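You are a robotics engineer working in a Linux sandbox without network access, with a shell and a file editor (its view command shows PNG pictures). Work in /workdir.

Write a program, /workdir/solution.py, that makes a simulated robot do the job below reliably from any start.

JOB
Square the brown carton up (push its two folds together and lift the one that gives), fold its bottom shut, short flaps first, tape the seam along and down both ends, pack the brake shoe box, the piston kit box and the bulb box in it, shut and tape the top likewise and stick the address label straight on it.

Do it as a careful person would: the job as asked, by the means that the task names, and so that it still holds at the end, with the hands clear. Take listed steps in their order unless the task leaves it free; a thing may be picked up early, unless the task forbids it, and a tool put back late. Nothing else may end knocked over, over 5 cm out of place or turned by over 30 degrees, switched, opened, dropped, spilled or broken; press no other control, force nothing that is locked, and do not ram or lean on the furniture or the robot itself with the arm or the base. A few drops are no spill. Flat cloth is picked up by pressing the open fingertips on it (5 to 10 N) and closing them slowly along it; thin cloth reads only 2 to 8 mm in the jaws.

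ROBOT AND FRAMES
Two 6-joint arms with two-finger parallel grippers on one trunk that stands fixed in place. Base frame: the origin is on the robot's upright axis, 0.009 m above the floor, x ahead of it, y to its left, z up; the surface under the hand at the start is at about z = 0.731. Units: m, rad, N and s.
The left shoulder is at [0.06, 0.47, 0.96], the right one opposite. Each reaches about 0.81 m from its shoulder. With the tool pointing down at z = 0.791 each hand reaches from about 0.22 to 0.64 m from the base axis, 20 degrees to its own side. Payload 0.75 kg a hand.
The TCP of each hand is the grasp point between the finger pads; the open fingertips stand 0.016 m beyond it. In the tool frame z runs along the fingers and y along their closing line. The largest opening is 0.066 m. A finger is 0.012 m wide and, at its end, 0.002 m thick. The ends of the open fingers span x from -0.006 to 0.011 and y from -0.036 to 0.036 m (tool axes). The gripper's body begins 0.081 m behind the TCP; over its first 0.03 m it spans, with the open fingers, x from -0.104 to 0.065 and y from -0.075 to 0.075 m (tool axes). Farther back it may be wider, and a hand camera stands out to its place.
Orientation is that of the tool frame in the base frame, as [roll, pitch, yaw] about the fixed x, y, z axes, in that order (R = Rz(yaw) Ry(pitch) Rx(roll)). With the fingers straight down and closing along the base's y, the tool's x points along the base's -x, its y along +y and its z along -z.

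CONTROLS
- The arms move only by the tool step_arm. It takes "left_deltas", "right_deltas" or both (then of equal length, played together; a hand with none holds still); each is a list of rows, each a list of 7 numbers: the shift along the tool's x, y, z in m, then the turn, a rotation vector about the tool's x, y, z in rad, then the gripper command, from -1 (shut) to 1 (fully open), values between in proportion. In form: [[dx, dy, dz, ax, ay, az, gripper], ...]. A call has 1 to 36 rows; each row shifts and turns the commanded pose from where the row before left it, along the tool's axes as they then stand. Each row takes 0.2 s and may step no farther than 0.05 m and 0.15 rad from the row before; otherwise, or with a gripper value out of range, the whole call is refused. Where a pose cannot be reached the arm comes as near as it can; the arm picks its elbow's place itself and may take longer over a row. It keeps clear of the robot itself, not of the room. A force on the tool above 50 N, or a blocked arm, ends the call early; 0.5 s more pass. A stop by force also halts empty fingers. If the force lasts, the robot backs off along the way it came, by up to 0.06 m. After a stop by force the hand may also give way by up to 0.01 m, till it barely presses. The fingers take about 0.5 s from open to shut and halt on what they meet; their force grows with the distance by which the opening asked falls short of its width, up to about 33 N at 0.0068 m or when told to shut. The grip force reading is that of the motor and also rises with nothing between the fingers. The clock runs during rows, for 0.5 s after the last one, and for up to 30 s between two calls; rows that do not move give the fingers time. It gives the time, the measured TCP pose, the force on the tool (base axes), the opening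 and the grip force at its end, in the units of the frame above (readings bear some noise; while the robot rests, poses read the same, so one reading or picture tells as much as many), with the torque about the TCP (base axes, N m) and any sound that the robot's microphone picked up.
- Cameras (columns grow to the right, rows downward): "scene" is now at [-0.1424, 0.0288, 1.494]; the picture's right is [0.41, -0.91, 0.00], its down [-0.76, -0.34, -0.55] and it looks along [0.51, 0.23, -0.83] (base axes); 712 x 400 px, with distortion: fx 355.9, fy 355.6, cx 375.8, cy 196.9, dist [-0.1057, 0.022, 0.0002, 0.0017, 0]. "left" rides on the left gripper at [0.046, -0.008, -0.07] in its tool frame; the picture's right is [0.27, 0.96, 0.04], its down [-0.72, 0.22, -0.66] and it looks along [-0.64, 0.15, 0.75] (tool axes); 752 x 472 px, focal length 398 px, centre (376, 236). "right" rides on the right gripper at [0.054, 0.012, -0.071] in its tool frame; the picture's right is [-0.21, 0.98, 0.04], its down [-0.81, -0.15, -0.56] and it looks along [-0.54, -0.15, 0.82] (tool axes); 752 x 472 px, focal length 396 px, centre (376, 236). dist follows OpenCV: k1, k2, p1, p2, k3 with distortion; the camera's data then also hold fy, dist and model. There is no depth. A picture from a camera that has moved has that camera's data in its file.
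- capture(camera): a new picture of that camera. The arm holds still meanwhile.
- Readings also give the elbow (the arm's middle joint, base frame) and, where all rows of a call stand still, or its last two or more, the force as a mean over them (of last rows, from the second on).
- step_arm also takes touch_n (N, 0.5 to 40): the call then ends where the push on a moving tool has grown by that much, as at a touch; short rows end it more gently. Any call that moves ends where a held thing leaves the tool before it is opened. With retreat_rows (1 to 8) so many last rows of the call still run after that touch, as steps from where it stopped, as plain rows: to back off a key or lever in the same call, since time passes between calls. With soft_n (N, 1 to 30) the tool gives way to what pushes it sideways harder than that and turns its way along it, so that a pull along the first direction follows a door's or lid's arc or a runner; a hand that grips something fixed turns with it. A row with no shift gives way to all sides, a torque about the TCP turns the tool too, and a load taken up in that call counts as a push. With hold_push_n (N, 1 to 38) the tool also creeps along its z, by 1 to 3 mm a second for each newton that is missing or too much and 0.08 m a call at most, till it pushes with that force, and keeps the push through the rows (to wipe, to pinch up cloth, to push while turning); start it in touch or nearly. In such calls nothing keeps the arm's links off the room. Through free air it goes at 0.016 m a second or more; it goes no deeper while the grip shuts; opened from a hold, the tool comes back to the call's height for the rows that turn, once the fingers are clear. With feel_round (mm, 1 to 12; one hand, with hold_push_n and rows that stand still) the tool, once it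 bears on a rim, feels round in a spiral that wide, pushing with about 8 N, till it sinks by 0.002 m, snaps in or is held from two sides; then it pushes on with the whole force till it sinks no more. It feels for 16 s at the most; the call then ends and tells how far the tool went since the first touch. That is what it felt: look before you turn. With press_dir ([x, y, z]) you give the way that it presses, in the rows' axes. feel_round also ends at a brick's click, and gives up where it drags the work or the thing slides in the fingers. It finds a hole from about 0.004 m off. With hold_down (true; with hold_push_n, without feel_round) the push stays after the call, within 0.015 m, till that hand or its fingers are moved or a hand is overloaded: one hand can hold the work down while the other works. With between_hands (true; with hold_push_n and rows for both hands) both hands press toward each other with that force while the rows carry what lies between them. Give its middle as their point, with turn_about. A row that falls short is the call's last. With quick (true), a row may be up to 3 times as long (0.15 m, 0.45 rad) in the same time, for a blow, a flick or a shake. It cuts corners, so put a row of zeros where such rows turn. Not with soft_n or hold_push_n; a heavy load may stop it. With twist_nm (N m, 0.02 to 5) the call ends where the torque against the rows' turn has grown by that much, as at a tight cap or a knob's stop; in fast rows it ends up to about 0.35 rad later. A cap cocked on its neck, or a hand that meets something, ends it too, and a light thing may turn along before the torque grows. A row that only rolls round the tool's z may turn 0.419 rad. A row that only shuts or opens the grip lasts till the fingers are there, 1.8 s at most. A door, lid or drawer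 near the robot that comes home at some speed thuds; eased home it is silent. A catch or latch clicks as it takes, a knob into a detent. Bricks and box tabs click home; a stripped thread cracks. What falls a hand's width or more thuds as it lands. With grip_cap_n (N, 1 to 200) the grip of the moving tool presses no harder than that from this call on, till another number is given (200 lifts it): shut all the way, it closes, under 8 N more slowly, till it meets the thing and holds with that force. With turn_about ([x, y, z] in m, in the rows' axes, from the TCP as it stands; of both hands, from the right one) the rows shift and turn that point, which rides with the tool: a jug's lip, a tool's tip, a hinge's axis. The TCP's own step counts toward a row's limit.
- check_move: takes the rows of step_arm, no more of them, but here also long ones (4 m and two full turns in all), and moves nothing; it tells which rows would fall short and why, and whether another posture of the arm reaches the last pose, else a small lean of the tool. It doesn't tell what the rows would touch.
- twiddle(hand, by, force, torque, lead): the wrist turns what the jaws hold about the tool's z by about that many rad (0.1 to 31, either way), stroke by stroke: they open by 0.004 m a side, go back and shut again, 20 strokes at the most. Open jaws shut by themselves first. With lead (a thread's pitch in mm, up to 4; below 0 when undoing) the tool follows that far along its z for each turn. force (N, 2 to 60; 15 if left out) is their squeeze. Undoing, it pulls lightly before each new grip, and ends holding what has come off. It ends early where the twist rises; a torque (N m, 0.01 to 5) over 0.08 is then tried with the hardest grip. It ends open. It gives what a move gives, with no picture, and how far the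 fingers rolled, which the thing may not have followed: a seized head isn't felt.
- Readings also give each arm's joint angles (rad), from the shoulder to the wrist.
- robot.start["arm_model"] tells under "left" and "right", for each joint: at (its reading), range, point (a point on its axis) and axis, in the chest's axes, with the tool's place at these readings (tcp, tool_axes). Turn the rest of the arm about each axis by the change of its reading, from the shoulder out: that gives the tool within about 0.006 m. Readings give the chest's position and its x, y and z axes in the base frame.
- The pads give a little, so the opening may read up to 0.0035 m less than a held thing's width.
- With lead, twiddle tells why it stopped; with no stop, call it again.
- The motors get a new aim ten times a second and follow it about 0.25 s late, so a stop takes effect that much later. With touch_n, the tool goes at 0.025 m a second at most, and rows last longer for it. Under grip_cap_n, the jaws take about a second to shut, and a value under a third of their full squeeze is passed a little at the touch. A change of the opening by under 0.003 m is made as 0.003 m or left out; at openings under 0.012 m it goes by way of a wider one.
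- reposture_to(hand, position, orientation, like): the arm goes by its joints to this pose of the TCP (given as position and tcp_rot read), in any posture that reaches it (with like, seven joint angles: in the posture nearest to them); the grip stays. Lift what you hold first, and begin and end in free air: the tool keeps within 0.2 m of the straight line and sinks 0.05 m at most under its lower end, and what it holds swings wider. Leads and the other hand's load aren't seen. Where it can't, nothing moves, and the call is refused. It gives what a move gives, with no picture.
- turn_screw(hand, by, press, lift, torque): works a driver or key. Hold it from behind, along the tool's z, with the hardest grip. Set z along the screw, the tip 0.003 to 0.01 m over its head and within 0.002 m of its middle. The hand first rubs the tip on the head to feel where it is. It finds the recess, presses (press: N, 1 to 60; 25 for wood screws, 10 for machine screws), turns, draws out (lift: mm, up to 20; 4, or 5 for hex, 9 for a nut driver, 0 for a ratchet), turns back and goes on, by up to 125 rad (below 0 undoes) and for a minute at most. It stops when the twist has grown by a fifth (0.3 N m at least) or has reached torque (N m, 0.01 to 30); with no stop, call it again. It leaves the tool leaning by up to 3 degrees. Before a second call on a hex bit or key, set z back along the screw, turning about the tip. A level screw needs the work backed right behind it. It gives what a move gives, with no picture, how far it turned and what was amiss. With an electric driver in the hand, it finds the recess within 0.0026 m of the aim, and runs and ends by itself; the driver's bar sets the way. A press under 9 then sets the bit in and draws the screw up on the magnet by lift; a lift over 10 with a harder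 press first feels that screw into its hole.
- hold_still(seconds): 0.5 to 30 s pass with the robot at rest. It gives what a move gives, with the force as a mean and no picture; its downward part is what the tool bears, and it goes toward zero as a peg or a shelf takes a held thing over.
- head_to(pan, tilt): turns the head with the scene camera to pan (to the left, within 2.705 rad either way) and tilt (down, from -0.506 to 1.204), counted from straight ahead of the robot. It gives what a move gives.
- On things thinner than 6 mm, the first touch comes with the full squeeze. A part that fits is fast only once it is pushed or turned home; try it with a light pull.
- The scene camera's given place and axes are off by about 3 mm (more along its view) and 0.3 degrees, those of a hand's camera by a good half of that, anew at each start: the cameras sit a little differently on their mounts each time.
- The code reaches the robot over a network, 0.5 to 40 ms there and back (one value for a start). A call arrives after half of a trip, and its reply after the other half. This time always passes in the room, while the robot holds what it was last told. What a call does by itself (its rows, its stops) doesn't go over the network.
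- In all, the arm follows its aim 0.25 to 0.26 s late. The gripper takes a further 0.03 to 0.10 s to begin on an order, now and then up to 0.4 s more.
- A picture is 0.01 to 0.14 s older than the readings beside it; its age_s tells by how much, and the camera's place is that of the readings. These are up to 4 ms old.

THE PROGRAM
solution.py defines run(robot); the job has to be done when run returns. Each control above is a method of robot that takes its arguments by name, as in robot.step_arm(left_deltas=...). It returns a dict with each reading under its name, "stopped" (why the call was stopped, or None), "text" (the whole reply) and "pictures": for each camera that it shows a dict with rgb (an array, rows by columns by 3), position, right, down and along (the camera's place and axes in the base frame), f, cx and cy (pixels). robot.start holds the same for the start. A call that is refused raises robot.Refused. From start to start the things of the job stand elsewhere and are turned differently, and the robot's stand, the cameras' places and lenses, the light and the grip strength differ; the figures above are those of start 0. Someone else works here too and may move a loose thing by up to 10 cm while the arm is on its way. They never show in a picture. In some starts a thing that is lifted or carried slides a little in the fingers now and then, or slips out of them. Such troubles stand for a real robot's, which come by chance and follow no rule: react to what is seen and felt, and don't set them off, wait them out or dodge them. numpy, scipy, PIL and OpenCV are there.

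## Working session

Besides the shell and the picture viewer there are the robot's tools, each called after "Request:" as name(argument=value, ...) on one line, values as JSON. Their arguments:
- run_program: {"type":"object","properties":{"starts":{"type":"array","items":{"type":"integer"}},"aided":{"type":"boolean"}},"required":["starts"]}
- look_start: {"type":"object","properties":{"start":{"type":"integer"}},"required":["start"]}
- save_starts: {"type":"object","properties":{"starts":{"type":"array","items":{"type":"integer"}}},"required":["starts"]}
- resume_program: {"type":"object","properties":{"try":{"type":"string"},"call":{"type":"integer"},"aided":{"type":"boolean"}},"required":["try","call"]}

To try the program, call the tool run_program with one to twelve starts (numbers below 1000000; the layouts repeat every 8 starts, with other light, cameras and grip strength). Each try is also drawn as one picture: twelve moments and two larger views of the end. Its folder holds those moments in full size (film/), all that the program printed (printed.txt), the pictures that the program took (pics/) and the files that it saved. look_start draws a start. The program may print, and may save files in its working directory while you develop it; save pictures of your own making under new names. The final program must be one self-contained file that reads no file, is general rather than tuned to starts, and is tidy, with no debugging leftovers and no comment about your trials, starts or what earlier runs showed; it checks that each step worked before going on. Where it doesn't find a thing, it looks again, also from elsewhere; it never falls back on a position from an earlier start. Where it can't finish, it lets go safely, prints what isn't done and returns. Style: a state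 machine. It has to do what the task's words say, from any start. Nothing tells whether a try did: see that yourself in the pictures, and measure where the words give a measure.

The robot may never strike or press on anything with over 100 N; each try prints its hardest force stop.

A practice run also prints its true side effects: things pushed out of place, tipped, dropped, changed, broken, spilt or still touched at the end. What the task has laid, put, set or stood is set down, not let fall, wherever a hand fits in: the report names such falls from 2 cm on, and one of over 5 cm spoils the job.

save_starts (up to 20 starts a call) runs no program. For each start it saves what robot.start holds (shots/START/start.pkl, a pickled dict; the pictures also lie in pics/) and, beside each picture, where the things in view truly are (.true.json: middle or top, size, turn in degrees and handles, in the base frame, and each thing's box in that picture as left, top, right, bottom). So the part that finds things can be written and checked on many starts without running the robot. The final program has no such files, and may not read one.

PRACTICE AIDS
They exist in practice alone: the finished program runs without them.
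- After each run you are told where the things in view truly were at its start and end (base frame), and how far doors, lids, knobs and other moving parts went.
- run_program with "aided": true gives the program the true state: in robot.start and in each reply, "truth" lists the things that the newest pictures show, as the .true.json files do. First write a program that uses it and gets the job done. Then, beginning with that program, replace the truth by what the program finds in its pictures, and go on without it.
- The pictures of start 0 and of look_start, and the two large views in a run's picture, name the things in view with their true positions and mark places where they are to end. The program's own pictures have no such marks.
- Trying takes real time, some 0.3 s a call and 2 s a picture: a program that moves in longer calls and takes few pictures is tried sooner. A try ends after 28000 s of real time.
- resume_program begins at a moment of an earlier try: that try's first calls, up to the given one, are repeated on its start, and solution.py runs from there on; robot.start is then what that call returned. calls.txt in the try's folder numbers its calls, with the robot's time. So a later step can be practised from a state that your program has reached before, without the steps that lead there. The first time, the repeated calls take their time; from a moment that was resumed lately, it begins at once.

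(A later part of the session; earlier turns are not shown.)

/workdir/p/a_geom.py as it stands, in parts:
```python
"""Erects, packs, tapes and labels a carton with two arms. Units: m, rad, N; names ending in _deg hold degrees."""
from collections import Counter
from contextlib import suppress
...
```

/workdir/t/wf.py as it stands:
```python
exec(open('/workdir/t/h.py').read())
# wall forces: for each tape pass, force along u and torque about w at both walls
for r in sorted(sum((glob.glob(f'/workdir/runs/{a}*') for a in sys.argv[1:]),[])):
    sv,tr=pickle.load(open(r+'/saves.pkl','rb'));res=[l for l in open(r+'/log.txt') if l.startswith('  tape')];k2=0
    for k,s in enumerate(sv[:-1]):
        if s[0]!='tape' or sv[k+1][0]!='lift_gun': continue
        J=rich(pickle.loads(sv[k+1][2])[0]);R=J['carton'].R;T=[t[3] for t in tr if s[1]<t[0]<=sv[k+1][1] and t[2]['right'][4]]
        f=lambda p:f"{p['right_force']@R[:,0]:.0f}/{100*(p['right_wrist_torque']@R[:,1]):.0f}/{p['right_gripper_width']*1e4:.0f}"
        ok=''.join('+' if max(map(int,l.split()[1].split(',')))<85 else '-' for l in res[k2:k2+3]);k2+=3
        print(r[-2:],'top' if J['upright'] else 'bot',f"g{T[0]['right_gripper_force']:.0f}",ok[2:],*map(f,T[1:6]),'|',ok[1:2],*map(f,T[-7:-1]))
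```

Request:
run_program(starts=[51,52,55,56,57,58,59,60,61,62], aided=true)

```text
start 51: the program crashed; ended at 0 s after 0 calls; force stops 0; side effects: none; picture: runs/130_start51/film.png
truly, at the start (base frame, m): brown carton middle [0.428, 0.043, 0.735], turned -87.0 degrees; brake shoe box middle [0.302, 0.265, 0.755], turned -77.0 degrees; brown carton inside top [0.383, 0.041, 0.811], turned -87.0 degrees; piston kit box middle [0.388, 0.317, 0.757], turned -77.0 degrees; bulb box middle [0.465, 0.276, 0.753], turned -92.0 degrees; address label middle [0.573, 0.283, 0.808], turned -82.0 degrees; brown carton front bottom flap middle [0.339, 0.038, 0.735], turned to 0.0 degrees (shut 90.0, open 0.0); brown carton left bottom flap middle [0.341, 0.074, 0.741], turned to 0.0 degrees (shut 90.0, open 0.0); brown carton left wall middle [0.426, 0.078, 0.741], turned to 2.0 degrees (shut 90.0, open 0.0); brown carton back bottom flap middle [0.348, -0.111, 0.744], turned to 0.0 degrees (shut 90.0, open 0.0); brown carton back wall middle [0.436, -0.106, 0.744], turned to 178.0 degrees (shut 90.0, open 0.0); brown carton left top flap middle [0.511, 0.083, 0.741], turned to 0.0 degrees (shut 90.0, open 0.0); brown carton front top flap middle [0.516, 0.049, 0.735], turned to 0.0 degrees (shut 90.0, open 0.0); brown carton back top flap middle [0.525, -0.101, 0.744], turned to 0.0 degrees (shut 90.0, open 0.0); carton leaflet middle [0.701, -0.019, 0.866], turned -90.0 degrees; label feeder middle [0.598, 0.287, 0.77], turned -82.0 degrees
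truly, at the end (base frame, m): brown carton middle [0.428, 0.043, 0.735], turned -87.0 degrees; brake shoe box middle [0.302, 0.265, 0.755], turned -77.0 degrees; brown carton inside top [0.383, 0.041, 0.811], turned -87.0 degrees; piston kit box middle [0.388, 0.317, 0.757], turned -77.0 degrees; bulb box middle [0.465, 0.276, 0.753], turned -92.0 degrees; address label middle [0.573, 0.283, 0.808], turned -82.0 degrees; brown carton front bottom flap middle [0.339, 0.038, 0.735], turned to 0.0 degrees (shut 90.0, open 0.0); brown carton left bottom flap middle [0.341, 0.074, 0.741], turned to 0.0 degrees (shut 90.0, open 0.0); brown carton left wall middle [0.426, 0.078, 0.741], turned to 2.0 degrees (shut 90.0, open 0.0); brown carton back bottom flap middle [0.348, -0.111, 0.744], turned to 0.0 degrees (shut 90.0, open 0.0); brown carton back wall middle [0.436, -0.106, 0.744], turned to 178.0 degrees (shut 90.0, open 0.0); brown carton left top flap middle [0.511, 0.083, 0.741], turned to 0.0 degrees (shut 90.0, open 0.0); brown carton front top flap middle [0.516, 0.049, 0.735], turned to 0.0 degrees (shut 90.0, open 0.0); brown carton back top flap middle [0.525, -0.101, 0.744], turned to 0.0 degrees (shut 90.0, open 0.0); carton leaflet middle [0.701, -0.019, 0.866], turned -90.0 degrees; label feeder middle [0.598, 0.287, 0.77], turned -82.0 degrees
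truly, parts that move: brown carton front bottom flap turns from 90 (shut) to 0 (open) degrees: 0 at the start, 0 to 0 on the way, 0 at the end; brown carton left bottom flap turns from 90 (shut) to 0 (open) degrees: 0 at the start, 0 to 0 on the way, 0 at the end; brown carton left wall turns from 90 (shut) to 0 (open) degrees: 2 at the start, 2 to 2 on the way, 2 at the end; brown carton back bottom flap turns from 90 (shut) to 0 (open) degrees: 0 at the start, 0 to 0 on the way, 0 at the end; brown carton back wall turns from 90 (shut) to 0 (open) degrees: 178 at the start, 178 to 178 on the way, 178 at the end; brown carton left top flap turns from 90 (shut) to 0 (open) degrees: 0 at the start, 0 to 0 on the way, 0 at the end; brown carton front top flap turns from 90 (shut) to 0 (open) degrees: 0 at the start, 0 to 0 on the way, 0 at the end; brown carton back top flap turns from 90 (shut) to 0 (open) degrees: 0 at the start, 0 to 0 on the way, 0 at the end
Traceback (most recent call last):
  File "solution.py", line 346, in <module>
    Kind = namedtuple('Kind', 'colour least_tint size squeeze')
           ^^^^^^^^^^
NameError: name 'namedtuple' is not defined

start 52: the program crashed; ended at 0 s after 0 calls; force stops 0; side effects: none; picture: runs/130_start52/film.png
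truly, at the start (base frame, m): brown carton middle [0.413, -0.099, 0.747], turned -83.0 degrees; brake shoe box middle [0.404, 0.141, 0.767], turned -93.0 degrees; brown carton inside top [0.369, -0.105, 0.824], turned -83.0 degrees; piston kit box middle [0.57, 0.072, 0.769], turned 48.0 degrees; bulb box middle [0.506, 0.172, 0.765], turned 95.0 degrees; address label middle [0.685, 0.166, 0.82], turned -104.0 degrees; brown carton front bottom flap middle [0.325, -0.11, 0.747], turned to 0.0 degrees (shut 90.0, open 0.0); brown carton left bottom flap middle [0.324, -0.075, 0.754], turned to 0.0 degrees (shut 90.0, open 0.0); brown carton left wall middle [0.408, -0.064, 0.754], turned to 2.0 degrees (shut 90.0, open 0.0); brown carton back bottom flap middle [0.344, -0.259, 0.756], turned to 0.0 degrees (shut 90.0, open 0.0); brown carton back wall middle [0.432, -0.248, 0.756], turned to 178.0 degrees (shut 90.0, open 0.0); brown carton left top flap middle [0.493, -0.053, 0.754], turned to 0.0 degrees (shut 90.0, open 0.0); brown carton front top flap middle [0.501, -0.088, 0.747], turned to 0.0 degrees (shut 90.0, open 0.0); brown carton back top flap middle [0.52, -0.236, 0.756], turned to 0.0 degrees (shut 90.0, open 0.0); red tape gun middle [0.388, -0.441, 0.774], turned -45.0 degrees; carton leaflet middle [0.744, -0.19, 0.878], turned -105.0 degrees
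truly, at the end (base frame, m): brown carton middle [0.413, -0.099, 0.747], turned -83.0 degrees; brake shoe box middle [0.404, 0.141, 0.767], turned -93.0 degrees; brown carton inside top [0.369, -0.105, 0.824], turned -83.0 degrees; piston kit box middle [0.57, 0.072, 0.769], turned 48.0 degrees; bulb box middle [0.506, 0.172, 0.765], turned 95.0 degrees; address label middle [0.685, 0.166, 0.82], turned -104.0 degrees; brown carton front bottom flap middle [0.325, -0.11, 0.747], turned to 0.0 degrees (shut 90.0, open 0.0); brown carton left bottom flap middle [0.324, -0.075, 0.754], turned to 0.0 degrees (shut 90.0, open 0.0); brown carton left wall middle [0.408, -0.064, 0.754], turned to 2.0 degrees (shut 90.0, open 0.0); brown carton back bottom flap middle [0.344, -0.259, 0.756], turned to 0.0 degrees (shut 90.0, open 0.0); brown carton back wall middle [0.432, -0.248, 0.756], turned to 178.0 degrees (shut 90.0, open 0.0); brown carton left top flap middle [0.493, -0.053, 0.754], turned to 0.0 degrees (shut 90.0, open 0.0); brown carton front top flap middle [0.501, -0.088, 0.747], turned to 0.0 degrees (shut 90.0, open 0.0); brown carton back top flap middle [0.52, -0.236, 0.756], turned to 0.0 degrees (shut 90.0, open 0.0); red tape gun middle [0.388, -0.441, 0.774], turned -45.0 degrees; carton leaflet middle [0.744, -0.19, 0.878], turned -105.0 degrees
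truly, parts that move: brown carton front bottom flap turns from 90 (shut) to 0 (open) degrees: 0 at the start, 0 to 0 on the way, 0 at the end; brown carton left bottom flap turns from 90 (shut) to 0 (open) degrees: 0 at the start, 0 to 0 on the way, 0 at the end; brown carton left wall turns from 90 (shut) to 0 (open) degrees: 2 at the start, 2 to 2 on the way, 2 at the end; brown carton back bottom flap turns from 90 (shut) to 0 (open) degrees: 0 at the start, 0 to 0 on the way, 0 at the end; brown carton back wall turns from 90 (shut) to 0 (open) degrees: 178 at the start, 178 to 178 on the way, 178 at the end; brown carton left top flap turns from 90 (shut) to 0 (open) degrees: 0 at the start, 0 to 0 on the way, 0 at the end; brown carton front top flap turns from 90 (shut) to 0 (open) degrees: 0 at the start, 0 to 0 on the way, 0 at the end; brown carton back top flap turns from 90 (shut) to 0 (open) degrees: 0 at the start, 0 to 0 on the way, 0 at the end
Traceback (most recent call last):
  File "solution.py", line 346, in <module>
    Kind = namedtuple('Kind', 'colour least_tint size squeeze')
           ^^^^^^^^^^
NameError: name 'namedtuple' is not defined

start 55: the program crashed; ended at 0 s after 0 calls; force stops 0; side effects: none; picture: runs/130_start55/film.png
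truly, at the start (base frame, m): brown carton middle [0.45, -0.101, 0.735], turned -104.0 degrees; brake shoe box middle [0.383, 0.111, 0.753], turned -89.0 degrees; brown carton inside top [0.406, -0.091, 0.812], turned -104.0 degrees; piston kit box middle [0.535, 0.115, 0.755], turned 61.0 degrees; bulb box middle [0.459, 0.134, 0.751], turned 67.0 degrees; address label middle [0.654, 0.095, 0.808], turned -104.0 degrees; brown carton front bottom flap middle [0.363, -0.08, 0.735], turned to 0.0 degrees (shut 90.0, open 0.0); brown carton left bottom flap middle [0.376, -0.047, 0.742], turned to 0.0 degrees (shut 90.0, open 0.0); brown carton back bottom flap middle [0.327, -0.225, 0.744], turned to 0.0 degrees (shut 90.0, open 0.0); brown carton left wall middle [0.458, -0.067, 0.742], turned to 2.0 degrees (shut 90.0, open 0.0); brown carton back wall middle [0.413, -0.247, 0.744], turned to 178.0 degrees (shut 90.0, open 0.0); brown carton left top flap middle [0.54, -0.088, 0.742], turned to 0.0 degrees (shut 90.0, open 0.0); brown carton front top flap middle [0.536, -0.123, 0.735], turned to 0.0 degrees (shut 90.0, open 0.0); brown carton back top flap middle [0.499, -0.269, 0.744], turned to 0.0 degrees (shut 90.0, open 0.0); label feeder middle [0.679, 0.088, 0.771], turned -104.0 degrees; carton leaflet middle [0.716, -0.246, 0.866], turned -104.0 degrees
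truly, at the end (base frame, m): brown carton middle [0.45, -0.101, 0.735], turned -104.0 degrees; brake shoe box middle [0.383, 0.111, 0.753], turned -89.0 degrees; brown carton inside top [0.406, -0.091, 0.812], turned -104.0 degrees; piston kit box middle [0.535, 0.115, 0.755], turned 61.0 degrees; bulb box middle [0.459, 0.134, 0.751], turned 67.0 degrees; address label middle [0.654, 0.095, 0.808], turned -104.0 degrees; brown carton front bottom flap middle [0.363, -0.08, 0.735], turned to 0.0 degrees (shut 90.0, open 0.0); brown carton left bottom flap middle [0.376, -0.047, 0.742], turned to 0.0 degrees (shut 90.0, open 0.0); brown carton back bottom flap middle [0.327, -0.225, 0.744], turned to 0.0 degrees (shut 90.0, open 0.0); brown carton left wall middle [0.458, -0.067, 0.742], turned to 2.0 degrees (shut 90.0, open 0.0); brown carton back wall middle [0.413, -0.247, 0.744], turned to 178.0 degrees (shut 90.0, open 0.0); brown carton left top flap middle [0.54, -0.088, 0.742], turned to 0.0 degrees (shut 90.0, open 0.0); brown carton front top flap middle [0.536, -0.123, 0.735], turned to 0.0 degrees (shut 90.0, open 0.0); brown carton back top flap middle [0.499, -0.269, 0.744], turned to 0.0 degrees (shut 90.0, open 0.0); label feeder middle [0.679, 0.088, 0.771], turned -104.0 degrees; carton leaflet middle [0.716, -0.246, 0.866], turned -104.0 degrees
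truly, parts that move: brown carton front bottom flap turns from 90 (shut) to 0 (open) degrees: 0 at the start, 0 to 0 on the way, 0 at the end; brown carton left bottom flap turns from 90 (shut) to 0 (open) degrees: 0 at the start, 0 to 0 on the way, 0 at the end; brown carton back bottom flap turns from 90 (shut) to 0 (open) degrees: 0 at the start, 0 to 0 on the way, 0 at the end; brown carton left wall turns from 90 (shut) to 0 (open) degrees: 2 at the start, 2 to 2 on the way, 2 at the end; brown carton back wall turns from 90 (shut) to 0 (open) degrees: 178 at the start, 178 to 178 on the way, 178 at the end; brown carton left top flap turns from 90 (shut) to 0 (open) degrees: 0 at the start, 0 to 0 on the way, 0 at the end; brown carton front top flap turns from 90 (shut) to 0 (open) degrees: 0 at the start, 0 to 0 on the way, 0 at the end; brown carton back top flap turns from 90 (shut) to 0 (open) degrees: 0 at the start, 0 to 0 on the way, 0 at the end
Traceback (most recent call last):
  File "solution.py", line 346, in <module>
    Kind = namedtuple('Kind', 'colour least_tint size squeeze')
           ^^^^^^^^^^
NameError: name 'namedtuple' is not defined

start 56: the program crashed; ended at 0 s after 0 calls; force stops 0; side effects: none; picture: runs/130_start56/film.png
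truly, at the start (base frame, m): brown carton middle [0.451, -0.078, 0.733], turned -102.0 degrees; brake shoe box middle [0.369, 0.165, 0.751], turned -101.0 degrees; brown carton inside top [0.407, -0.068, 0.81], turned -102.0 degrees; piston kit box middle [0.481, 0.194, 0.752], turned -119.0 degrees; bulb box middle [0.538, 0.12, 0.749], turned -104.0 degrees; address label middle [0.648, 0.125, 0.806], turned -102.0 degrees; brown carton back bottom flap middle [0.333, -0.205, 0.742], turned to 0.0 degrees (shut 90.0, open 0.0); brown carton front bottom flap middle [0.364, -0.059, 0.733], turned to 0.0 degrees (shut 90.0, open 0.0); brown carton left bottom flap middle [0.375, -0.025, 0.74], turned to 0.0 degrees (shut 90.0, open 0.0); brown carton back wall middle [0.42, -0.224, 0.742], turned to 178.0 degrees (shut 90.0, open 0.0); brown carton left wall middle [0.459, -0.043, 0.74], turned to 2.0 degrees (shut 90.0, open 0.0); brown carton back top flap middle [0.506, -0.243, 0.742], turned to 0.0 degrees (shut 90.0, open 0.0); brown carton front top flap middle [0.538, -0.096, 0.733], turned to 0.0 degrees (shut 90.0, open 0.0); brown carton left top flap middle [0.542, -0.061, 0.74], turned to 0.0 degrees (shut 90.0, open 0.0); red tape gun middle [0.403, -0.457, 0.76], turned -69.0 degrees; carton leaflet middle [0.722, -0.213, 0.864], turned -102.0 degrees
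truly, at the end (base frame, m): brown carton middle [0.451, -0.078, 0.733], turned -102.0 degrees; brake shoe box middle [0.369, 0.165, 0.751], turned -101.0 degrees; brown carton inside top [0.407, -0.068, 0.81], turned -102.0 degrees; piston kit box middle [0.481, 0.194, 0.752], turned -119.0 degrees; bulb box middle [0.538, 0.12, 0.749], turned -104.0 degrees; address label middle [0.648, 0.125, 0.806], turned -102.0 degrees; brown carton back bottom flap middle [0.333, -0.205, 0.742], turned to 0.0 degrees (shut 90.0, open 0.0); brown carton front bottom flap middle [0.364, -0.059, 0.733], turned to 0.0 degrees (shut 90.0, open 0.0); brown carton left bottom flap middle [0.375, -0.025, 0.74], turned to 0.0 degrees (shut 90.0, open 0.0); brown carton back wall middle [0.42, -0.224, 0.742], turned to 178.0 degrees (shut 90.0, open 0.0); brown carton left wall middle [0.459, -0.043, 0.74], turned to 2.0 degrees (shut 90.0, open 0.0); brown carton back top flap middle [0.506, -0.243, 0.742], turned to 0.0 degrees (shut 90.0, open 0.0); brown carton front top flap middle [0.538, -0.096, 0.733], turned to 0.0 degrees (shut 90.0, open 0.0); brown carton left top flap middle [0.542, -0.061, 0.74], turned to 0.0 degrees (shut 90.0, open 0.0); red tape gun middle [0.403, -0.457, 0.76], turned -69.0 degrees; carton leaflet middle [0.722, -0.213, 0.864], turned -102.0 degrees
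truly, parts that move: brown carton back bottom flap turns from 90 (shut) to 0 (open) degrees: 0 at the start, 0 to 0 on the way, 0 at the end; brown carton front bottom flap turns from 90 (shut) to 0 (open) degrees: 0 at the start, 0 to 0 on the way, 0 at the end; brown carton left bottom flap turns from 90 (shut) to 0 (open) degrees: 0 at the start, 0 to 0 on the way, 0 at the end; brown carton back wall turns from 90 (shut) to 0 (open) degrees: 178 at the start, 178 to 178 on the way, 178 at the end; brown carton left wall turns from 90 (shut) to 0 (open) degrees: 2 at the start, 2 to 2 on the way, 2 at the end; brown carton back top flap turns from 90 (shut) to 0 (open) degrees: 0 at the start, 0 to 0 on the way, 0 at the end; brown carton front top flap turns from 90 (shut) to 0 (open) degrees: 0 at the start, 0 to 0 on the way, 0 at the end; brown carton left top flap turns from 90 (shut) to 0 (open) degrees: 0 at the start, 0 to 0 on the way, 0 at the end
Traceback (most recent call last):
  File "solution.py", line 346, in <module>
    Kind = namedtuple('Kind', 'colour least_tint size squeeze')
           ^^^^^^^^^^
NameError: name 'namedtuple' is not defined

start 57: the program crashed; ended at 0 s after 0 calls; force stops 0; side effects: none; picture: runs/130_start57/film.png
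truly, at the start (base frame, m): brake shoe box middle [0.297, 0.317, 0.769], turned -70.0 degrees; brown carton inside top [0.302, 0.033, 0.827], turned -64.0 degrees; piston kit box middle [0.38, 0.297, 0.77], turned -79.0 degrees; bulb box middle [0.448, 0.305, 0.767], turned -91.0 degrees; address label middle [0.546, 0.308, 0.824], turned -106.0 degrees; brown carton left bottom flap middle [0.25, 0.047, 0.757], turned to 0.0 degrees (shut 90.0, open 0.0); brown carton front bottom flap middle [0.262, 0.014, 0.75], turned to 0.0 degrees (shut 90.0, open 0.0); brown carton left wall middle [0.326, 0.084, 0.757], turned to 2.0 degrees (shut 90.0, open 0.0); brown carton back bottom flap middle [0.328, -0.121, 0.759], turned to 0.0 degrees (shut 90.0, open 0.0); brown carton back wall middle [0.408, -0.082, 0.759], turned to 178.0 degrees (shut 90.0, open 0.0); brown carton left top flap middle [0.403, 0.122, 0.757], turned to 0.0 degrees (shut 90.0, open 0.0); brown carton front top flap middle [0.422, 0.092, 0.75], turned to 0.0 degrees (shut 90.0, open 0.0); brown carton back top flap middle [0.488, -0.042, 0.759], turned to 0.0 degrees (shut 90.0, open 0.0); label feeder middle [0.571, 0.301, 0.786], turned -106.0 degrees; carton leaflet middle [0.689, -0.02, 0.881], turned -89.0 degrees; red tape gun middle [0.474, -0.348, 0.777], turned 41.0 degrees
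truly, at the end (base frame, m): brake shoe box middle [0.297, 0.317, 0.769], turned -70.0 degrees; brown carton inside top [0.302, 0.033, 0.827], turned -64.0 degrees; piston kit box middle [0.38, 0.297, 0.77], turned -79.0 degrees; bulb box middle [0.448, 0.305, 0.767], turned -91.0 degrees; address label middle [0.546, 0.308, 0.824], turned -106.0 degrees; brown carton left bottom flap middle [0.25, 0.047, 0.757], turned to 0.0 degrees (shut 90.0, open 0.0); brown carton front bottom flap middle [0.262, 0.014, 0.75], turned to 0.0 degrees (shut 90.0, open 0.0); brown carton left wall middle [0.326, 0.084, 0.757], turned to 2.0 degrees (shut 90.0, open 0.0); brown carton back bottom flap middle [0.328, -0.121, 0.759], turned to 0.0 degrees (shut 90.0, open 0.0); brown carton back wall middle [0.408, -0.082, 0.759], turned to 178.0 degrees (shut 90.0, open 0.0); brown carton left top flap middle [0.403, 0.122, 0.757], turned to 0.0 degrees (shut 90.0, open 0.0); brown carton front top flap middle [0.422, 0.092, 0.75], turned to 0.0 degrees (shut 90.0, open 0.0); brown carton back top flap middle [0.488, -0.042, 0.759], turned to 0.0 degrees (shut 90.0, open 0.0); label feeder middle [0.571, 0.301, 0.786], turned -106.0 degrees; carton leaflet middle [0.689, -0.02, 0.881], turned -89.0 degrees; red tape gun middle [0.474, -0.348, 0.777], turned 41.0 degrees
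truly, parts that move: brown carton left bottom flap turns from 90 (shut) to 0 (open) degrees: 0 at the start, 0 to 0 on the way, 0 at the end; brown carton front bottom flap turns from 90 (shut) to 0 (open) degrees: 0 at the start, 0 to 0 on the way, 0 at the end; brown carton left wall turns from 90 (shut) to 0 (open) degrees: 2 at the start, 2 to 2 on the way, 2 at the end; brown carton back bottom flap turns from 90 (shut) to 0 (open) degrees: 0 at the start, 0 to 0 on the way, 0 at the end; brown carton back wall turns from 90 (shut) to 0 (open) degrees: 178 at the start, 178 to 178 on the way, 178 at the end; brown carton left top flap turns from 90 (shut) to 0 (open) degrees: 0 at the start, 0 to 0 on the way, 0 at the end; brown carton front top flap turns from 90 (shut) to 0 (open) degrees: 0 at the start, 0 to 0 on the way, 0 at the end; brown carton back top flap turns from 90 (shut) to 0 (open) degrees: 0 at the start, 0 to 0 on the way, 0 at the end
Traceback (most recent call last):
  File "solution.py", line 346, in <module>
    Kind = namedtuple('Kind', 'colour least_tint size squeeze')
           ^^^^^^^^^^
NameError: name 'namedtuple' is not defined

start 58: the program crashed; ended at 0 s after 0 calls; force stops 0; side effects: none; picture: runs/130_start58/film.png
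truly, at the start (base frame, m): brown carton middle [0.442, -0.044, 0.735], turned -92.0 degrees; brake shoe box middle [0.481, 0.22, 0.755], turned -77.0 degrees; brown carton inside top [0.398, -0.042, 0.812], turned -92.0 degrees; piston kit box middle [0.571, 0.183, 0.756], turned -102.0 degrees; bulb box middle [0.65, 0.227, 0.753], turned -93.0 degrees; address label middle [0.742, 0.218, 0.809], turned -97.0 degrees; brown carton back bottom flap middle [0.347, -0.19, 0.744], turned to 0.0 degrees (shut 90.0, open 0.0); brown carton front bottom flap middle [0.353, -0.04, 0.735], turned to 0.0 degrees (shut 90.0, open 0.0); brown carton left bottom flap middle [0.359, -0.005, 0.742], turned to 0.0 degrees (shut 90.0, open 0.0); brown carton back wall middle [0.436, -0.194, 0.744], turned to 178.0 degrees (shut 90.0, open 0.0); brown carton left wall middle [0.444, -0.009, 0.742], turned to 2.0 degrees (shut 90.0, open 0.0); brown carton back top flap middle [0.524, -0.198, 0.744], turned to 0.0 degrees (shut 90.0, open 0.0); brown carton front top flap middle [0.531, -0.048, 0.735], turned to 0.0 degrees (shut 90.0, open 0.0); brown carton left top flap middle [0.528, -0.013, 0.742], turned to 0.0 degrees (shut 90.0, open 0.0); red tape gun middle [0.534, -0.427, 0.762], turned -30.0 degrees
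truly, at the end (base frame, m): brown carton middle [0.442, -0.044, 0.735], turned -92.0 degrees; brake shoe box middle [0.481, 0.22, 0.755], turned -77.0 degrees; brown carton inside top [0.398, -0.042, 0.812], turned -92.0 degrees; piston kit box middle [0.571, 0.183, 0.756], turned -102.0 degrees; bulb box middle [0.65, 0.227, 0.753], turned -93.0 degrees; address label middle [0.742, 0.218, 0.809], turned -97.0 degrees; brown carton back bottom flap middle [0.347, -0.19, 0.744], turned to 0.0 degrees (shut 90.0, open 0.0); brown carton front bottom flap middle [0.353, -0.04, 0.735], turned to 0.0 degrees (shut 90.0, open 0.0); brown carton left bottom flap middle [0.359, -0.005, 0.742], turned to 0.0 degrees (shut 90.0, open 0.0); brown carton back wall middle [0.436, -0.194, 0.744], turned to 178.0 degrees (shut 90.0, open 0.0); brown carton left wall middle [0.444, -0.009, 0.742], turned to 2.0 degrees (shut 90.0, open 0.0); brown carton back top flap middle [0.524, -0.198, 0.744], turned to 0.0 degrees (shut 90.0, open 0.0); brown carton front top flap middle [0.531, -0.048, 0.735], turned to 0.0 degrees (shut 90.0, open 0.0); brown carton left top flap middle [0.528, -0.013, 0.742], turned to 0.0 degrees (shut 90.0, open 0.0); red tape gun middle [0.534, -0.427, 0.762], turned -30.0 degrees
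truly, parts that move: brown carton back bottom flap turns from 90 (shut) to 0 (open) degrees: 0 at the start, 0 to 0 on the way, 0 at the end; brown carton front bottom flap turns from 90 (shut) to 0 (open) degrees: 0 at the start, 0 to 0 on the way, 0 at the end; brown carton left bottom flap turns from 90 (shut) to 0 (open) degrees: 0 at the start, 0 to 0 on the way, 0 at the end; brown carton back wall turns from 90 (shut) to 0 (open) degrees: 178 at the start, 178 to 178 on the way, 178 at the end; brown carton left wall turns from 90 (shut) to 0 (open) degrees: 2 at the start, 2 to 2 on the way, 2 at the end; brown carton back top flap turns from 90 (shut) to 0 (open) degrees: 0 at the start, 0 to 0 on the way, 0 at the end; brown carton front top flap turns from 90 (shut) to 0 (open) degrees: 0 at the start, 0 to 0 on the way, 0 at the end; brown carton left top flap turns from 90 (shut) to 0 (open) degrees: 0 at the start, 0 to 0 on the way, 0 at the end
Traceback (most recent call last):
  File "solution.py", line 346, in <module>
    Kind = namedtuple('Kind', 'colour least_tint size squeeze')
           ^^^^^^^^^^
NameError: name 'namedtuple' is not defined

start 59: the program crashed; ended at 0 s after 0 calls; force stops 0; side effects: none; picture: runs/130_start59/film.png
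truly, at the start (base frame, m): brown carton middle [0.428, 0.043, 0.735], turned -87.0 degrees; brake shoe box middle [0.302, 0.265, 0.755], turned -77.0 degrees; brown carton inside top [0.383, 0.041, 0.811], turned -87.0 degrees; piston kit box middle [0.388, 0.317, 0.757], turned -77.0 degrees; bulb box middle [0.465, 0.276, 0.753], turned -92.0 degrees; address label middle [0.573, 0.283, 0.808], turned -82.0 degrees; brown carton front bottom flap middle [0.339, 0.038, 0.735], turned to 0.0 degrees (shut 90.0, open 0.0); brown carton left bottom flap middle [0.341, 0.074, 0.741], turned to 0.0 degrees (shut 90.0, open 0.0); brown carton back bottom flap middle [0.348, -0.111, 0.744], turned to 0.0 degrees (shut 90.0, open 0.0); brown carton left wall middle [0.426, 0.078, 0.741], turned to 2.0 degrees (shut 90.0, open 0.0); brown carton back wall middle [0.436, -0.106, 0.744], turned to 178.0 degrees (shut 90.0, open 0.0); label feeder middle [0.598, 0.287, 0.77], turned -82.0 degrees; brown carton left top flap middle [0.511, 0.083, 0.741], turned to 0.0 degrees (shut 90.0, open 0.0); brown carton front top flap middle [0.516, 0.049, 0.735], turned to 0.0 degrees (shut 90.0, open 0.0); brown carton back top flap middle [0.525, -0.101, 0.744], turned to 0.0 degrees (shut 90.0, open 0.0); carton leaflet middle [0.701, -0.019, 0.866], turned -90.0 degrees
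truly, at the end (base frame, m): brown carton middle [0.428, 0.043, 0.735], turned -87.0 degrees; brake shoe box middle [0.302, 0.265, 0.755], turned -77.0 degrees; brown carton inside top [0.383, 0.041, 0.811], turned -87.0 degrees; piston kit box middle [0.388, 0.317, 0.757], turned -77.0 degrees; bulb box middle [0.465, 0.276, 0.753], turned -92.0 degrees; address label middle [0.573, 0.283, 0.808], turned -82.0 degrees; brown carton front bottom flap middle [0.339, 0.038, 0.735], turned to 0.0 degrees (shut 90.0, open 0.0); brown carton left bottom flap middle [0.341, 0.074, 0.741], turned to 0.0 degrees (shut 90.0, open 0.0); brown carton back bottom flap middle [0.348, -0.111, 0.744], turned to 0.0 degrees (shut 90.0, open 0.0); brown carton left wall middle [0.426, 0.078, 0.741], turned to 2.0 degrees (shut 90.0, open 0.0); brown carton back wall middle [0.436, -0.106, 0.744], turned to 178.0 degrees (shut 90.0, open 0.0); label feeder middle [0.598, 0.287, 0.77], turned -82.0 degrees; brown carton left top flap middle [0.511, 0.083, 0.741], turned to 0.0 degrees (shut 90.0, open 0.0); brown carton front top flap middle [0.516, 0.049, 0.735], turned to 0.0 degrees (shut 90.0, open 0.0); brown carton back top flap middle [0.525, -0.101, 0.744], turned to 0.0 degrees (shut 90.0, open 0.0); carton leaflet middle [0.701, -0.019, 0.866], turned -90.0 degrees
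truly, parts that move: brown carton front bottom flap turns from 90 (shut) to 0 (open) degrees: 0 at the start, 0 to 0 on the way, 0 at the end; brown carton left bottom flap turns from 90 (shut) to 0 (open) degrees: 0 at the start, 0 to 0 on the way, 0 at the end; brown carton back bottom flap turns from 90 (shut) to 0 (open) degrees: 0 at the start, 0 to 0 on the way, 0 at the end; brown carton left wall turns from 90 (shut) to 0 (open) degrees: 2 at the start, 2 to 2 on the way, 2 at the end; brown carton back wall turns from 90 (shut) to 0 (open) degrees: 178 at the start, 178 to 178 on the way, 178 at the end; brown carton left top flap turns from 90 (shut) to 0 (open) degrees: 0 at the start, 0 to 0 on the way, 0 at the end; brown carton front top flap turns from 90 (shut) to 0 (open) degrees: 0 at the start, 0 to 0 on the way, 0 at the end; brown carton back top flap turns from 90 (shut) to 0 (open) degrees: 0 at the start, 0 to 0 on the way, 0 at the end
Traceback (most recent call last):
  File "solution.py", line 346, in <module>
    Kind = namedtuple('Kind', 'colour least_tint size squeeze')
           ^^^^^^^^^^
NameError: name 'namedtuple' is not defined

start 60: the program crashed; ended at 0 s after 0 calls; force stops 0; side effects: none; picture: runs/130_start60/film.png
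truly, at the start (base frame, m): brown carton middle [0.413, -0.099, 0.747], turned -83.0 degrees; brake shoe box middle [0.404, 0.141, 0.767], turned -93.0 degrees; brown carton inside top [0.369, -0.105, 0.824], turned -83.0 degrees; piston kit box middle [0.57, 0.072, 0.769], turned 48.0 degrees; bulb box middle [0.506, 0.171, 0.765], turned 95.0 degrees; address label middle [0.685, 0.166, 0.82], turned -104.0 degrees; brown carton left bottom flap middle [0.324, -0.075, 0.754], turned to 0.0 degrees (shut 90.0, open 0.0); brown carton front bottom flap middle [0.325, -0.11, 0.747], turned to 0.0 degrees (shut 90.0, open 0.0); brown carton left wall middle [0.408, -0.064, 0.754], turned to 2.0 degrees (shut 90.0, open 0.0); brown carton back bottom flap middle [0.344, -0.259, 0.756], turned to 0.0 degrees (shut 90.0, open 0.0); brown carton back wall middle [0.432, -0.248, 0.756], turned to 178.0 degrees (shut 90.0, open 0.0); brown carton left top flap middle [0.493, -0.054, 0.754], turned to 0.0 degrees (shut 90.0, open 0.0); brown carton front top flap middle [0.501, -0.088, 0.747], turned to 0.0 degrees (shut 90.0, open 0.0); brown carton back top flap middle [0.52, -0.237, 0.756], turned to 0.0 degrees (shut 90.0, open 0.0); red tape gun middle [0.387, -0.441, 0.774], turned -45.0 degrees; carton leaflet middle [0.744, -0.191, 0.878], turned -105.0 degrees
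truly, at the end (base frame, m): brown carton middle [0.413, -0.099, 0.747], turned -83.0 degrees; brake shoe box middle [0.404, 0.141, 0.767], turned -93.0 degrees; brown carton inside top [0.369, -0.105, 0.824], turned -83.0 degrees; piston kit box middle [0.57, 0.072, 0.769], turned 48.0 degrees; bulb box middle [0.506, 0.171, 0.765], turned 95.0 degrees; address label middle [0.685, 0.166, 0.82], turned -104.0 degrees; brown carton left bottom flap middle [0.324, -0.075, 0.754], turned to 0.0 degrees (shut 90.0, open 0.0); brown carton front bottom flap middle [0.325, -0.11, 0.747], turned to 0.0 degrees (shut 90.0, open 0.0); brown carton left wall middle [0.408, -0.064, 0.754], turned to 2.0 degrees (shut 90.0, open 0.0); brown carton back bottom flap middle [0.344, -0.259, 0.756], turned to 0.0 degrees (shut 90.0, open 0.0); brown carton back wall middle [0.432, -0.248, 0.756], turned to 178.0 degrees (shut 90.0, open 0.0); brown carton left top flap middle [0.493, -0.054, 0.754], turned to 0.0 degrees (shut 90.0, open 0.0); brown carton front top flap middle [0.501, -0.088, 0.747], turned to 0.0 degrees (shut 90.0, open 0.0); brown carton back top flap middle [0.52, -0.237, 0.756], turned to 0.0 degrees (shut 90.0, open 0.0); red tape gun middle [0.387, -0.441, 0.774], turned -45.0 degrees; carton leaflet middle [0.744, -0.191, 0.878], turned -105.0 degrees
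truly, parts that move: brown carton left bottom flap turns from 90 (shut) to 0 (open) degrees: 0 at the start, 0 to 0 on the way, 0 at the end; brown carton front bottom flap turns from 90 (shut) to 0 (open) degrees: 0 at the start, 0 to 0 on the way, 0 at the end; brown carton left wall turns from 90 (shut) to 0 (open) degrees: 2 at the start, 2 to 2 on the way, 2 at the end; brown carton back bottom flap turns from 90 (shut) to 0 (open) degrees: 0 at the start, 0 to 0 on the way, 0 at the end; brown carton back wall turns from 90 (shut) to 0 (open) degrees: 178 at the start, 178 to 178 on the way, 178 at the end; brown carton left top flap turns from 90 (shut) to 0 (open) degrees: 0 at the start, 0 to 0 on the way, 0 at the end; brown carton front top flap turns from 90 (shut) to 0 (open) degrees: 0 at the start, 0 to 0 on the way, 0 at the end; brown carton back top flap turns from 90 (shut) to 0 (open) degrees: 0 at the start, 0 to 0 on the way, 0 at the end
Traceback (most recent call last):
  File "solution.py", line 346, in <module>
    Kind = namedtuple('Kind', 'colour least_tint size squeeze')
           ^^^^^^^^^^
NameError: name 'namedtuple' is not defined

start 61: the program crashed; ended at 0 s after 0 calls; force stops 0; side effects: none; picture: runs/130_start61/film.png
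truly, at the start (base frame, m): brown carton middle [0.446, -0.056, 0.748], turned -101.0 degrees; brake shoe box middle [0.664, 0.099, 0.766], turned 97.0 degrees; brown carton inside top [0.402, -0.047, 0.825], turned -101.0 degrees; piston kit box middle [0.432, 0.14, 0.768], turned 97.0 degrees; bulb box middle [0.569, 0.195, 0.764], turned -89.0 degrees; address label middle [0.741, 0.218, 0.822], turned -128.0 degrees; brown carton front bottom flap middle [0.359, -0.038, 0.748], turned to 0.0 degrees (shut 90.0, open 0.0); brown carton left bottom flap middle [0.369, -0.005, 0.755], turned to 0.0 degrees (shut 90.0, open 0.0); brown carton back bottom flap middle [0.329, -0.185, 0.757], turned to 0.0 degrees (shut 90.0, open 0.0); brown carton left wall middle [0.453, -0.021, 0.755], turned to 2.0 degrees (shut 90.0, open 0.0); brown carton back wall middle [0.416, -0.203, 0.757], turned to 178.0 degrees (shut 90.0, open 0.0); brown carton left top flap middle [0.536, -0.038, 0.755], turned to 0.0 degrees (shut 90.0, open 0.0); brown carton front top flap middle [0.533, -0.073, 0.748], turned to 0.0 degrees (shut 90.0, open 0.0); brown carton back top flap middle [0.503, -0.22, 0.757], turned to 0.0 degrees (shut 90.0, open 0.0)
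truly, at the end (base frame, m): brown carton middle [0.446, -0.056, 0.748], turned -101.0 degrees; brake shoe box middle [0.664, 0.099, 0.766], turned 97.0 degrees; brown carton inside top [0.402, -0.047, 0.825], turned -101.0 degrees; piston kit box middle [0.432, 0.14, 0.768], turned 97.0 degrees; bulb box middle [0.569, 0.195, 0.764], turned -89.0 degrees; address label middle [0.741, 0.218, 0.822], turned -128.0 degrees; brown carton front bottom flap middle [0.359, -0.038, 0.748], turned to 0.0 degrees (shut 90.0, open 0.0); brown carton left bottom flap middle [0.369, -0.005, 0.755], turned to 0.0 degrees (shut 90.0, open 0.0); brown carton back bottom flap middle [0.329, -0.185, 0.757], turned to 0.0 degrees (shut 90.0, open 0.0); brown carton left wall middle [0.453, -0.021, 0.755], turned to 2.0 degrees (shut 90.0, open 0.0); brown carton back wall middle [0.416, -0.203, 0.757], turned to 178.0 degrees (shut 90.0, open 0.0); brown carton left top flap middle [0.536, -0.038, 0.755], turned to 0.0 degrees (shut 90.0, open 0.0); brown carton front top flap middle [0.533, -0.073, 0.748], turned to 0.0 degrees (shut 90.0, open 0.0); brown carton back top flap middle [0.503, -0.22, 0.757], turned to 0.0 degrees (shut 90.0, open 0.0)
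truly, parts that move: brown carton front bottom flap turns from 90 (shut) to 0 (open) degrees: 0 at the start, 0 to 0 on the way, 0 at the end; brown carton left bottom flap turns from 90 (shut) to 0 (open) degrees: 0 at the start, 0 to 0 on the way, 0 at the end; brown carton back bottom flap turns from 90 (shut) to 0 (open) degrees: 0 at the start, 0 to 0 on the way, 0 at the end; brown carton left wall turns from 90 (shut) to 0 (open) degrees: 2 at the start, 2 to 2 on the way, 2 at the end; brown carton back wall turns from 90 (shut) to 0 (open) degrees: 178 at the start, 178 to 178 on the way, 178 at the end; brown carton left top flap turns from 90 (shut) to 0 (open) degrees: 0 at the start, 0 to 0 on the way, 0 at the end; brown carton front top flap turns from 90 (shut) to 0 (open) degrees: 0 at the start, 0 to 0 on the way, 0 at the end; brown carton back top flap turns from 90 (shut) to 0 (open) degrees: 0 at the start, 0 to 0 on the way, 0 at the end
Traceback (most recent call last):
  File "solution.py", line 346, in <module>
    Kind = namedtuple('Kind', 'colour least_tint size squeeze')
           ^^^^^^^^^^
NameError: name 'namedtuple' is not defined

start 62: the program crashed; ended at 0 s after 0 calls; force stops 0; side effects: none; picture: runs/130_start62/film.png
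truly, at the start (base frame, m): brake shoe box middle [0.476, 0.147, 0.758], turned 62.0 degrees; brown carton inside top [0.408, -0.094, 0.814], turned -105.0 degrees; piston kit box middle [0.391, 0.169, 0.759], turned 65.0 degrees; bulb box middle [0.555, 0.093, 0.756], turned -115.0 degrees; address label middle [0.657, 0.089, 0.81], turned -105.0 degrees; brown carton back wall middle [0.413, -0.25, 0.746], turned to 178.0 degrees (shut 90.0, open 0.0); brown carton back bottom flap middle [0.327, -0.227, 0.746], turned to 0.0 degrees (shut 90.0, open 0.0); brown carton back top flap middle [0.499, -0.272, 0.746], turned to 0.0 degrees (shut 90.0, open 0.0); brown carton front bottom flap middle [0.365, -0.082, 0.737], turned to 0.0 degrees (shut 90.0, open 0.0); brown carton left wall middle [0.46, -0.071, 0.744], turned to 2.0 degrees (shut 90.0, open 0.0); brown carton left bottom flap middle [0.378, -0.049, 0.744], turned to 0.0 degrees (shut 90.0, open 0.0); brown carton front top flap middle [0.537, -0.127, 0.737], turned to 0.0 degrees (shut 90.0, open 0.0); brown carton left top flap middle [0.542, -0.092, 0.744], turned to 0.0 degrees (shut 90.0, open 0.0); red tape gun middle [0.411, -0.478, 0.764], turned -29.0 degrees; carton leaflet middle [0.716, -0.252, 0.868], turned -105.0 degrees
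truly, at the end (base frame, m): brake shoe box middle [0.476, 0.147, 0.758], turned 62.0 degrees; brown carton inside top [0.408, -0.094, 0.814], turned -105.0 degrees; piston kit box middle [0.391, 0.169, 0.759], turned 65.0 degrees; bulb box middle [0.555, 0.093, 0.756], turned -115.0 degrees; address label middle [0.657, 0.089, 0.81], turned -105.0 degrees; brown carton back wall middle [0.413, -0.25, 0.746], turned to 178.0 degrees (shut 90.0, open 0.0); brown carton back bottom flap middle [0.327, -0.227, 0.746], turned to 0.0 degrees (shut 90.0, open 0.0); brown carton back top flap middle [0.499, -0.272, 0.746], turned to 0.0 degrees (shut 90.0, open 0.0); brown carton front bottom flap middle [0.365, -0.082, 0.737], turned to 0.0 degrees (shut 90.0, open 0.0); brown carton left wall middle [0.46, -0.071, 0.744], turned to 2.0 degrees (shut 90.0, open 0.0); brown carton left bottom flap middle [0.378, -0.049, 0.744], turned to 0.0 degrees (shut 90.0, open 0.0); brown carton front top flap middle [0.537, -0.127, 0.737], turned to 0.0 degrees (shut 90.0, open 0.0); brown carton left top flap middle [0.542, -0.092, 0.744], turned to 0.0 degrees (shut 90.0, open 0.0); red tape gun middle [0.411, -0.478, 0.764], turned -29.0 degrees; carton leaflet middle [0.716, -0.252, 0.868], turned -105.0 degrees
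truly, parts that move: brown carton back wall turns from 90 (shut) to 0 (open) degrees: 178 at the start, 178 to 178 on the way, 178 at the end; brown carton back bottom flap turns from 90 (shut) to 0 (open) degrees: 0 at the start, 0 to 0 on the way, 0 at the end; brown carton back top flap turns from 90 (shut) to 0 (open) degrees: 0 at the start, 0 to 0 on the way, 0 at the end; brown carton front bottom flap turns from 90 (shut) to 0 (open) degrees: 0 at the start, 0 to 0 on the way, 0 at the end; brown carton left wall turns from 90 (shut) to 0 (open) degrees: 2 at the start, 2 to 2 on the way, 2 at the end; brown carton left bottom flap turns from 90 (shut) to 0 (open) degrees: 0 at the start, 0 to 0 on the way, 0 at the end; brown carton front top flap turns from 90 (shut) to 0 (open) degrees: 0 at the start, 0 to 0 on the way, 0 at the end; brown carton left top flap turns from 90 (shut) to 0 (open) degrees: 0 at the start, 0 to 0 on the way, 0 at the end
Traceback (most recent call last):
  File "solution.py", line 346, in <module>
    Kind = namedtuple('Kind', 'colour least_tint size squeeze')
           ^^^^^^^^^^
NameError: name 'namedtuple' is not defined
```

```bash
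cd /workdir && export OPENBLAS_NUM_THREADS=1; ./LS 130; python3 t/wf.py 130
```

```text
130_start51: 
130_start52: 
130_start55: 
130_start56: 
130_start57: 
130_start58: 
130_start59: 
130_start60: 
130_start61: 
130_start62: grep: runs/130_start51/log.txt: No such file or directory
grep: runs/130_start51/log.txt: No such file or directory
grep: runs/130_start52/log.txt: No such file or directory
grep: runs/130_start52/log.txt: No such file or directory
grep: runs/130_start55/log.txt: No such file or directory
grep: runs/130_start55/log.txt: No such file or directory
grep: runs/130_start56/log.txt: No such file or directory
grep: runs/130_start56/log.txt: No such file or directory
grep: runs/130_start57/log.txt: No such file or directory
grep: runs/130_start57/log.txt: No such file or directory
grep: runs/130_start58/log.txt: No such file or directory
grep: runs/130_start58/log.txt: No such file or directory
grep: runs/130_start59/log.txt: No such file or directory
grep: runs/130_start59/log.txt: No such file or directory
grep: runs/130_start60/log.txt: No such file or directory
grep: runs/130_start60/log.txt: No such file or directory
grep: runs/130_start61/log.txt: No such file or directory
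grep: runs/130_start61/log.txt: No such file or directory
grep: runs/130_start62/log.txt: No such file or directory
grep: runs/130_start62/log.txt: No such file or directory
Traceback (most recent call last):
  File "/workdir/t/wf.py", line 1, in <module>
    exec(open('/workdir/t/h.py').read())
    ~~~~^^^^^^^^^^^^^^^^^^^^^^^^^^^^^^^^
  File "<string>", line 3, in <module>
  File "s", line 346, in <module>
NameError: name 'namedtuple' is not defined
```

```bash
cd /workdir && export OPENBLAS_NUM_THREADS=1; sed -i 's/^from collections import Counter$/from collections import Counter, namedtuple/' p/a_geom.py && cat >> mk2 <<'E'
import dis,builtins,types,sys
m=types.ModuleType('chk');sys.modules['chk']=m;c=compile(s,'solution.py','exec');exec(c,m.__dict__)
def walk(c):
    for i in dis.get_instructions(c):
        if i.opname=='LOAD_GLOBAL' and i.argval not in m.__dict__ and not hasattr(builtins,i.argval) and i.argval!='SPY': print('UNDEFINED',i.argval,'in',c.co_name)
    for k in c.co_consts:
        if isinstance(k,types.CodeType): walk(k)
walk(c);print('built',len(s.split('\n')),'lines')
E
rm -rf runs/130*/pics; ./mk2 -final; ./mk2 -r 125_start55 -i 19 -stop shift -q
```

```text
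built 1743 lines
resume 125_start55 call 302 pick_box
built 1864 lines
```

Request:
run_program(starts=[], aided=true)

```text
refused: 1 to 12 whole numbers below 1000000
```

Request:
resume_program(try="125_start55", call=302, aided=true)

```text
start 55: the program ran to its end; ended at 725 s after 59 calls; force stops 0; side effects: none; picture: runs/131_start55/film.png
truly, at the start (base frame, m): brown carton middle [0.45, -0.101, 0.735], turned -104.0 degrees; brake shoe box middle [0.383, 0.111, 0.753], turned -89.0 degrees; brown carton inside top [0.406, -0.091, 0.812], turned -104.0 degrees; piston kit box middle [0.535, 0.115, 0.755], turned 61.0 degrees; bulb box middle [0.459, 0.134, 0.751], turned 67.0 degrees; address label middle [0.654, 0.095, 0.808], turned -104.0 degrees; brown carton front bottom flap middle [0.363, -0.08, 0.735], turned to 0.0 degrees (shut 90.0, open 0.0); brown carton left bottom flap middle [0.376, -0.047, 0.742], turned to 0.0 degrees (shut 90.0, open 0.0); brown carton back bottom flap middle [0.327, -0.225, 0.744], turned to 0.0 degrees (shut 90.0, open 0.0); brown carton left wall middle [0.458, -0.067, 0.742], turned to 2.0 degrees (shut 90.0, open 0.0); brown carton back wall middle [0.413, -0.247, 0.744], turned to 178.0 degrees (shut 90.0, open 0.0); brown carton left top flap middle [0.54, -0.088, 0.742], turned to 0.0 degrees (shut 90.0, open 0.0); brown carton front top flap middle [0.536, -0.123, 0.735], turned to 0.0 degrees (shut 90.0, open 0.0); brown carton back top flap middle [0.499, -0.269, 0.744], turned to 0.0 degrees (shut 90.0, open 0.0); label feeder middle [0.679, 0.088, 0.771], turned -104.0 degrees; carton leaflet middle [0.716, -0.246, 0.866], turned -104.0 degrees
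truly, at the end (base frame, m): brown carton middle [0.397, -0.093, 0.785], turned -100.0 degrees; brake shoe box middle [0.324, -0.148, 0.761], turned -11.0 degrees; piston kit box middle [0.353, -0.083, 0.758], turned 170.0 degrees; bulb box middle [0.367, -0.027, 0.759], turned 169.0 degrees; address label middle [0.654, 0.095, 0.808], turned -104.0 degrees; brown carton right top flap middle [0.301, -0.189, 0.87], turned to 0.0 degrees (shut 90.0, open 0.0); brown carton front top flap middle [0.397, -0.093, 0.874], turned to -0.5 degrees (shut 90.0, open 0.0); brown carton right wall middle [0.301, -0.189, 0.785], turned to 89.6 degrees (shut 90.0, open 0.0); brown carton back top flap middle [0.246, -0.066, 0.874], turned to 1.0 degrees (shut 90.0, open 0.0); brown carton left top flap middle [0.342, 0.031, 0.87], turned to -0.0 degrees (shut 90.0, open 0.0); red tape gun middle [0.415, -0.513, 0.762], turned -114.0 degrees; brown carton right bottom flap middle [0.308, -0.152, 0.739], turned to 89.9 degrees (shut 90.0, open 0.0); brown carton back wall middle [0.246, -0.066, 0.785], turned to 90.4 degrees (shut 90.0, open 0.0)
truly, parts that move: brown carton front bottom flap turns from 90 (shut) to 0 (open) degrees: 0 at the start, 0 to 90.3 on the way, 90.2 at the end; brown carton left bottom flap turns from 90 (shut) to 0 (open) degrees: 0 at the start, 0 to 129.1 on the way, 89.9 at the end; brown carton back bottom flap turns from 90 (shut) to 0 (open) degrees: 0 at the start, -0.1 to 90.3 on the way, 90.2 at the end; brown carton left wall turns from 90 (shut) to 0 (open) degrees: 2 at the start, 2 to 135 on the way, 89.6 at the end; brown carton back wall turns from 90 (shut) to 0 (open) degrees: 178 at the start, 45 to 178 on the way, 90.4 at the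 end; brown carton left top flap turns from 90 (shut) to 0 (open) degrees: 0 at the start, 0 to 0 on the way, -0 at the end; brown carton front top flap turns from 90 (shut) to 0 (open) degrees: 0 at the start, -0.9 to 3.1 on the way, -0.5 at the end; brown carton back top flap turns from 90 (shut) to 0 (open) degrees: 0 at the start, -1.3 to 2.2 on the way, 1 at the end
```

```bash
cd /workdir && ./LS 131; grep "inside\|grip " runs/131*/log.txt | cut -c1-120; ./mk2 -q -t 6; cp -r p old/p131
```

```text
131_start55: == 8 shift call 361 t=725
  [3] grip l(462,137,767) lag(-1,2,-1) F(0,-1,2) w34 |
  inside bulb box 0.13891181
  [12] grip l(525,102,774) lag(0,-2,3) F(3,-6,5) w52 |
  [15] grip l(506,121,772) lag(0,0,1) F(-7,4,4) w52 |
  inside piston kit box 0.15527067
built 1864 lines
```

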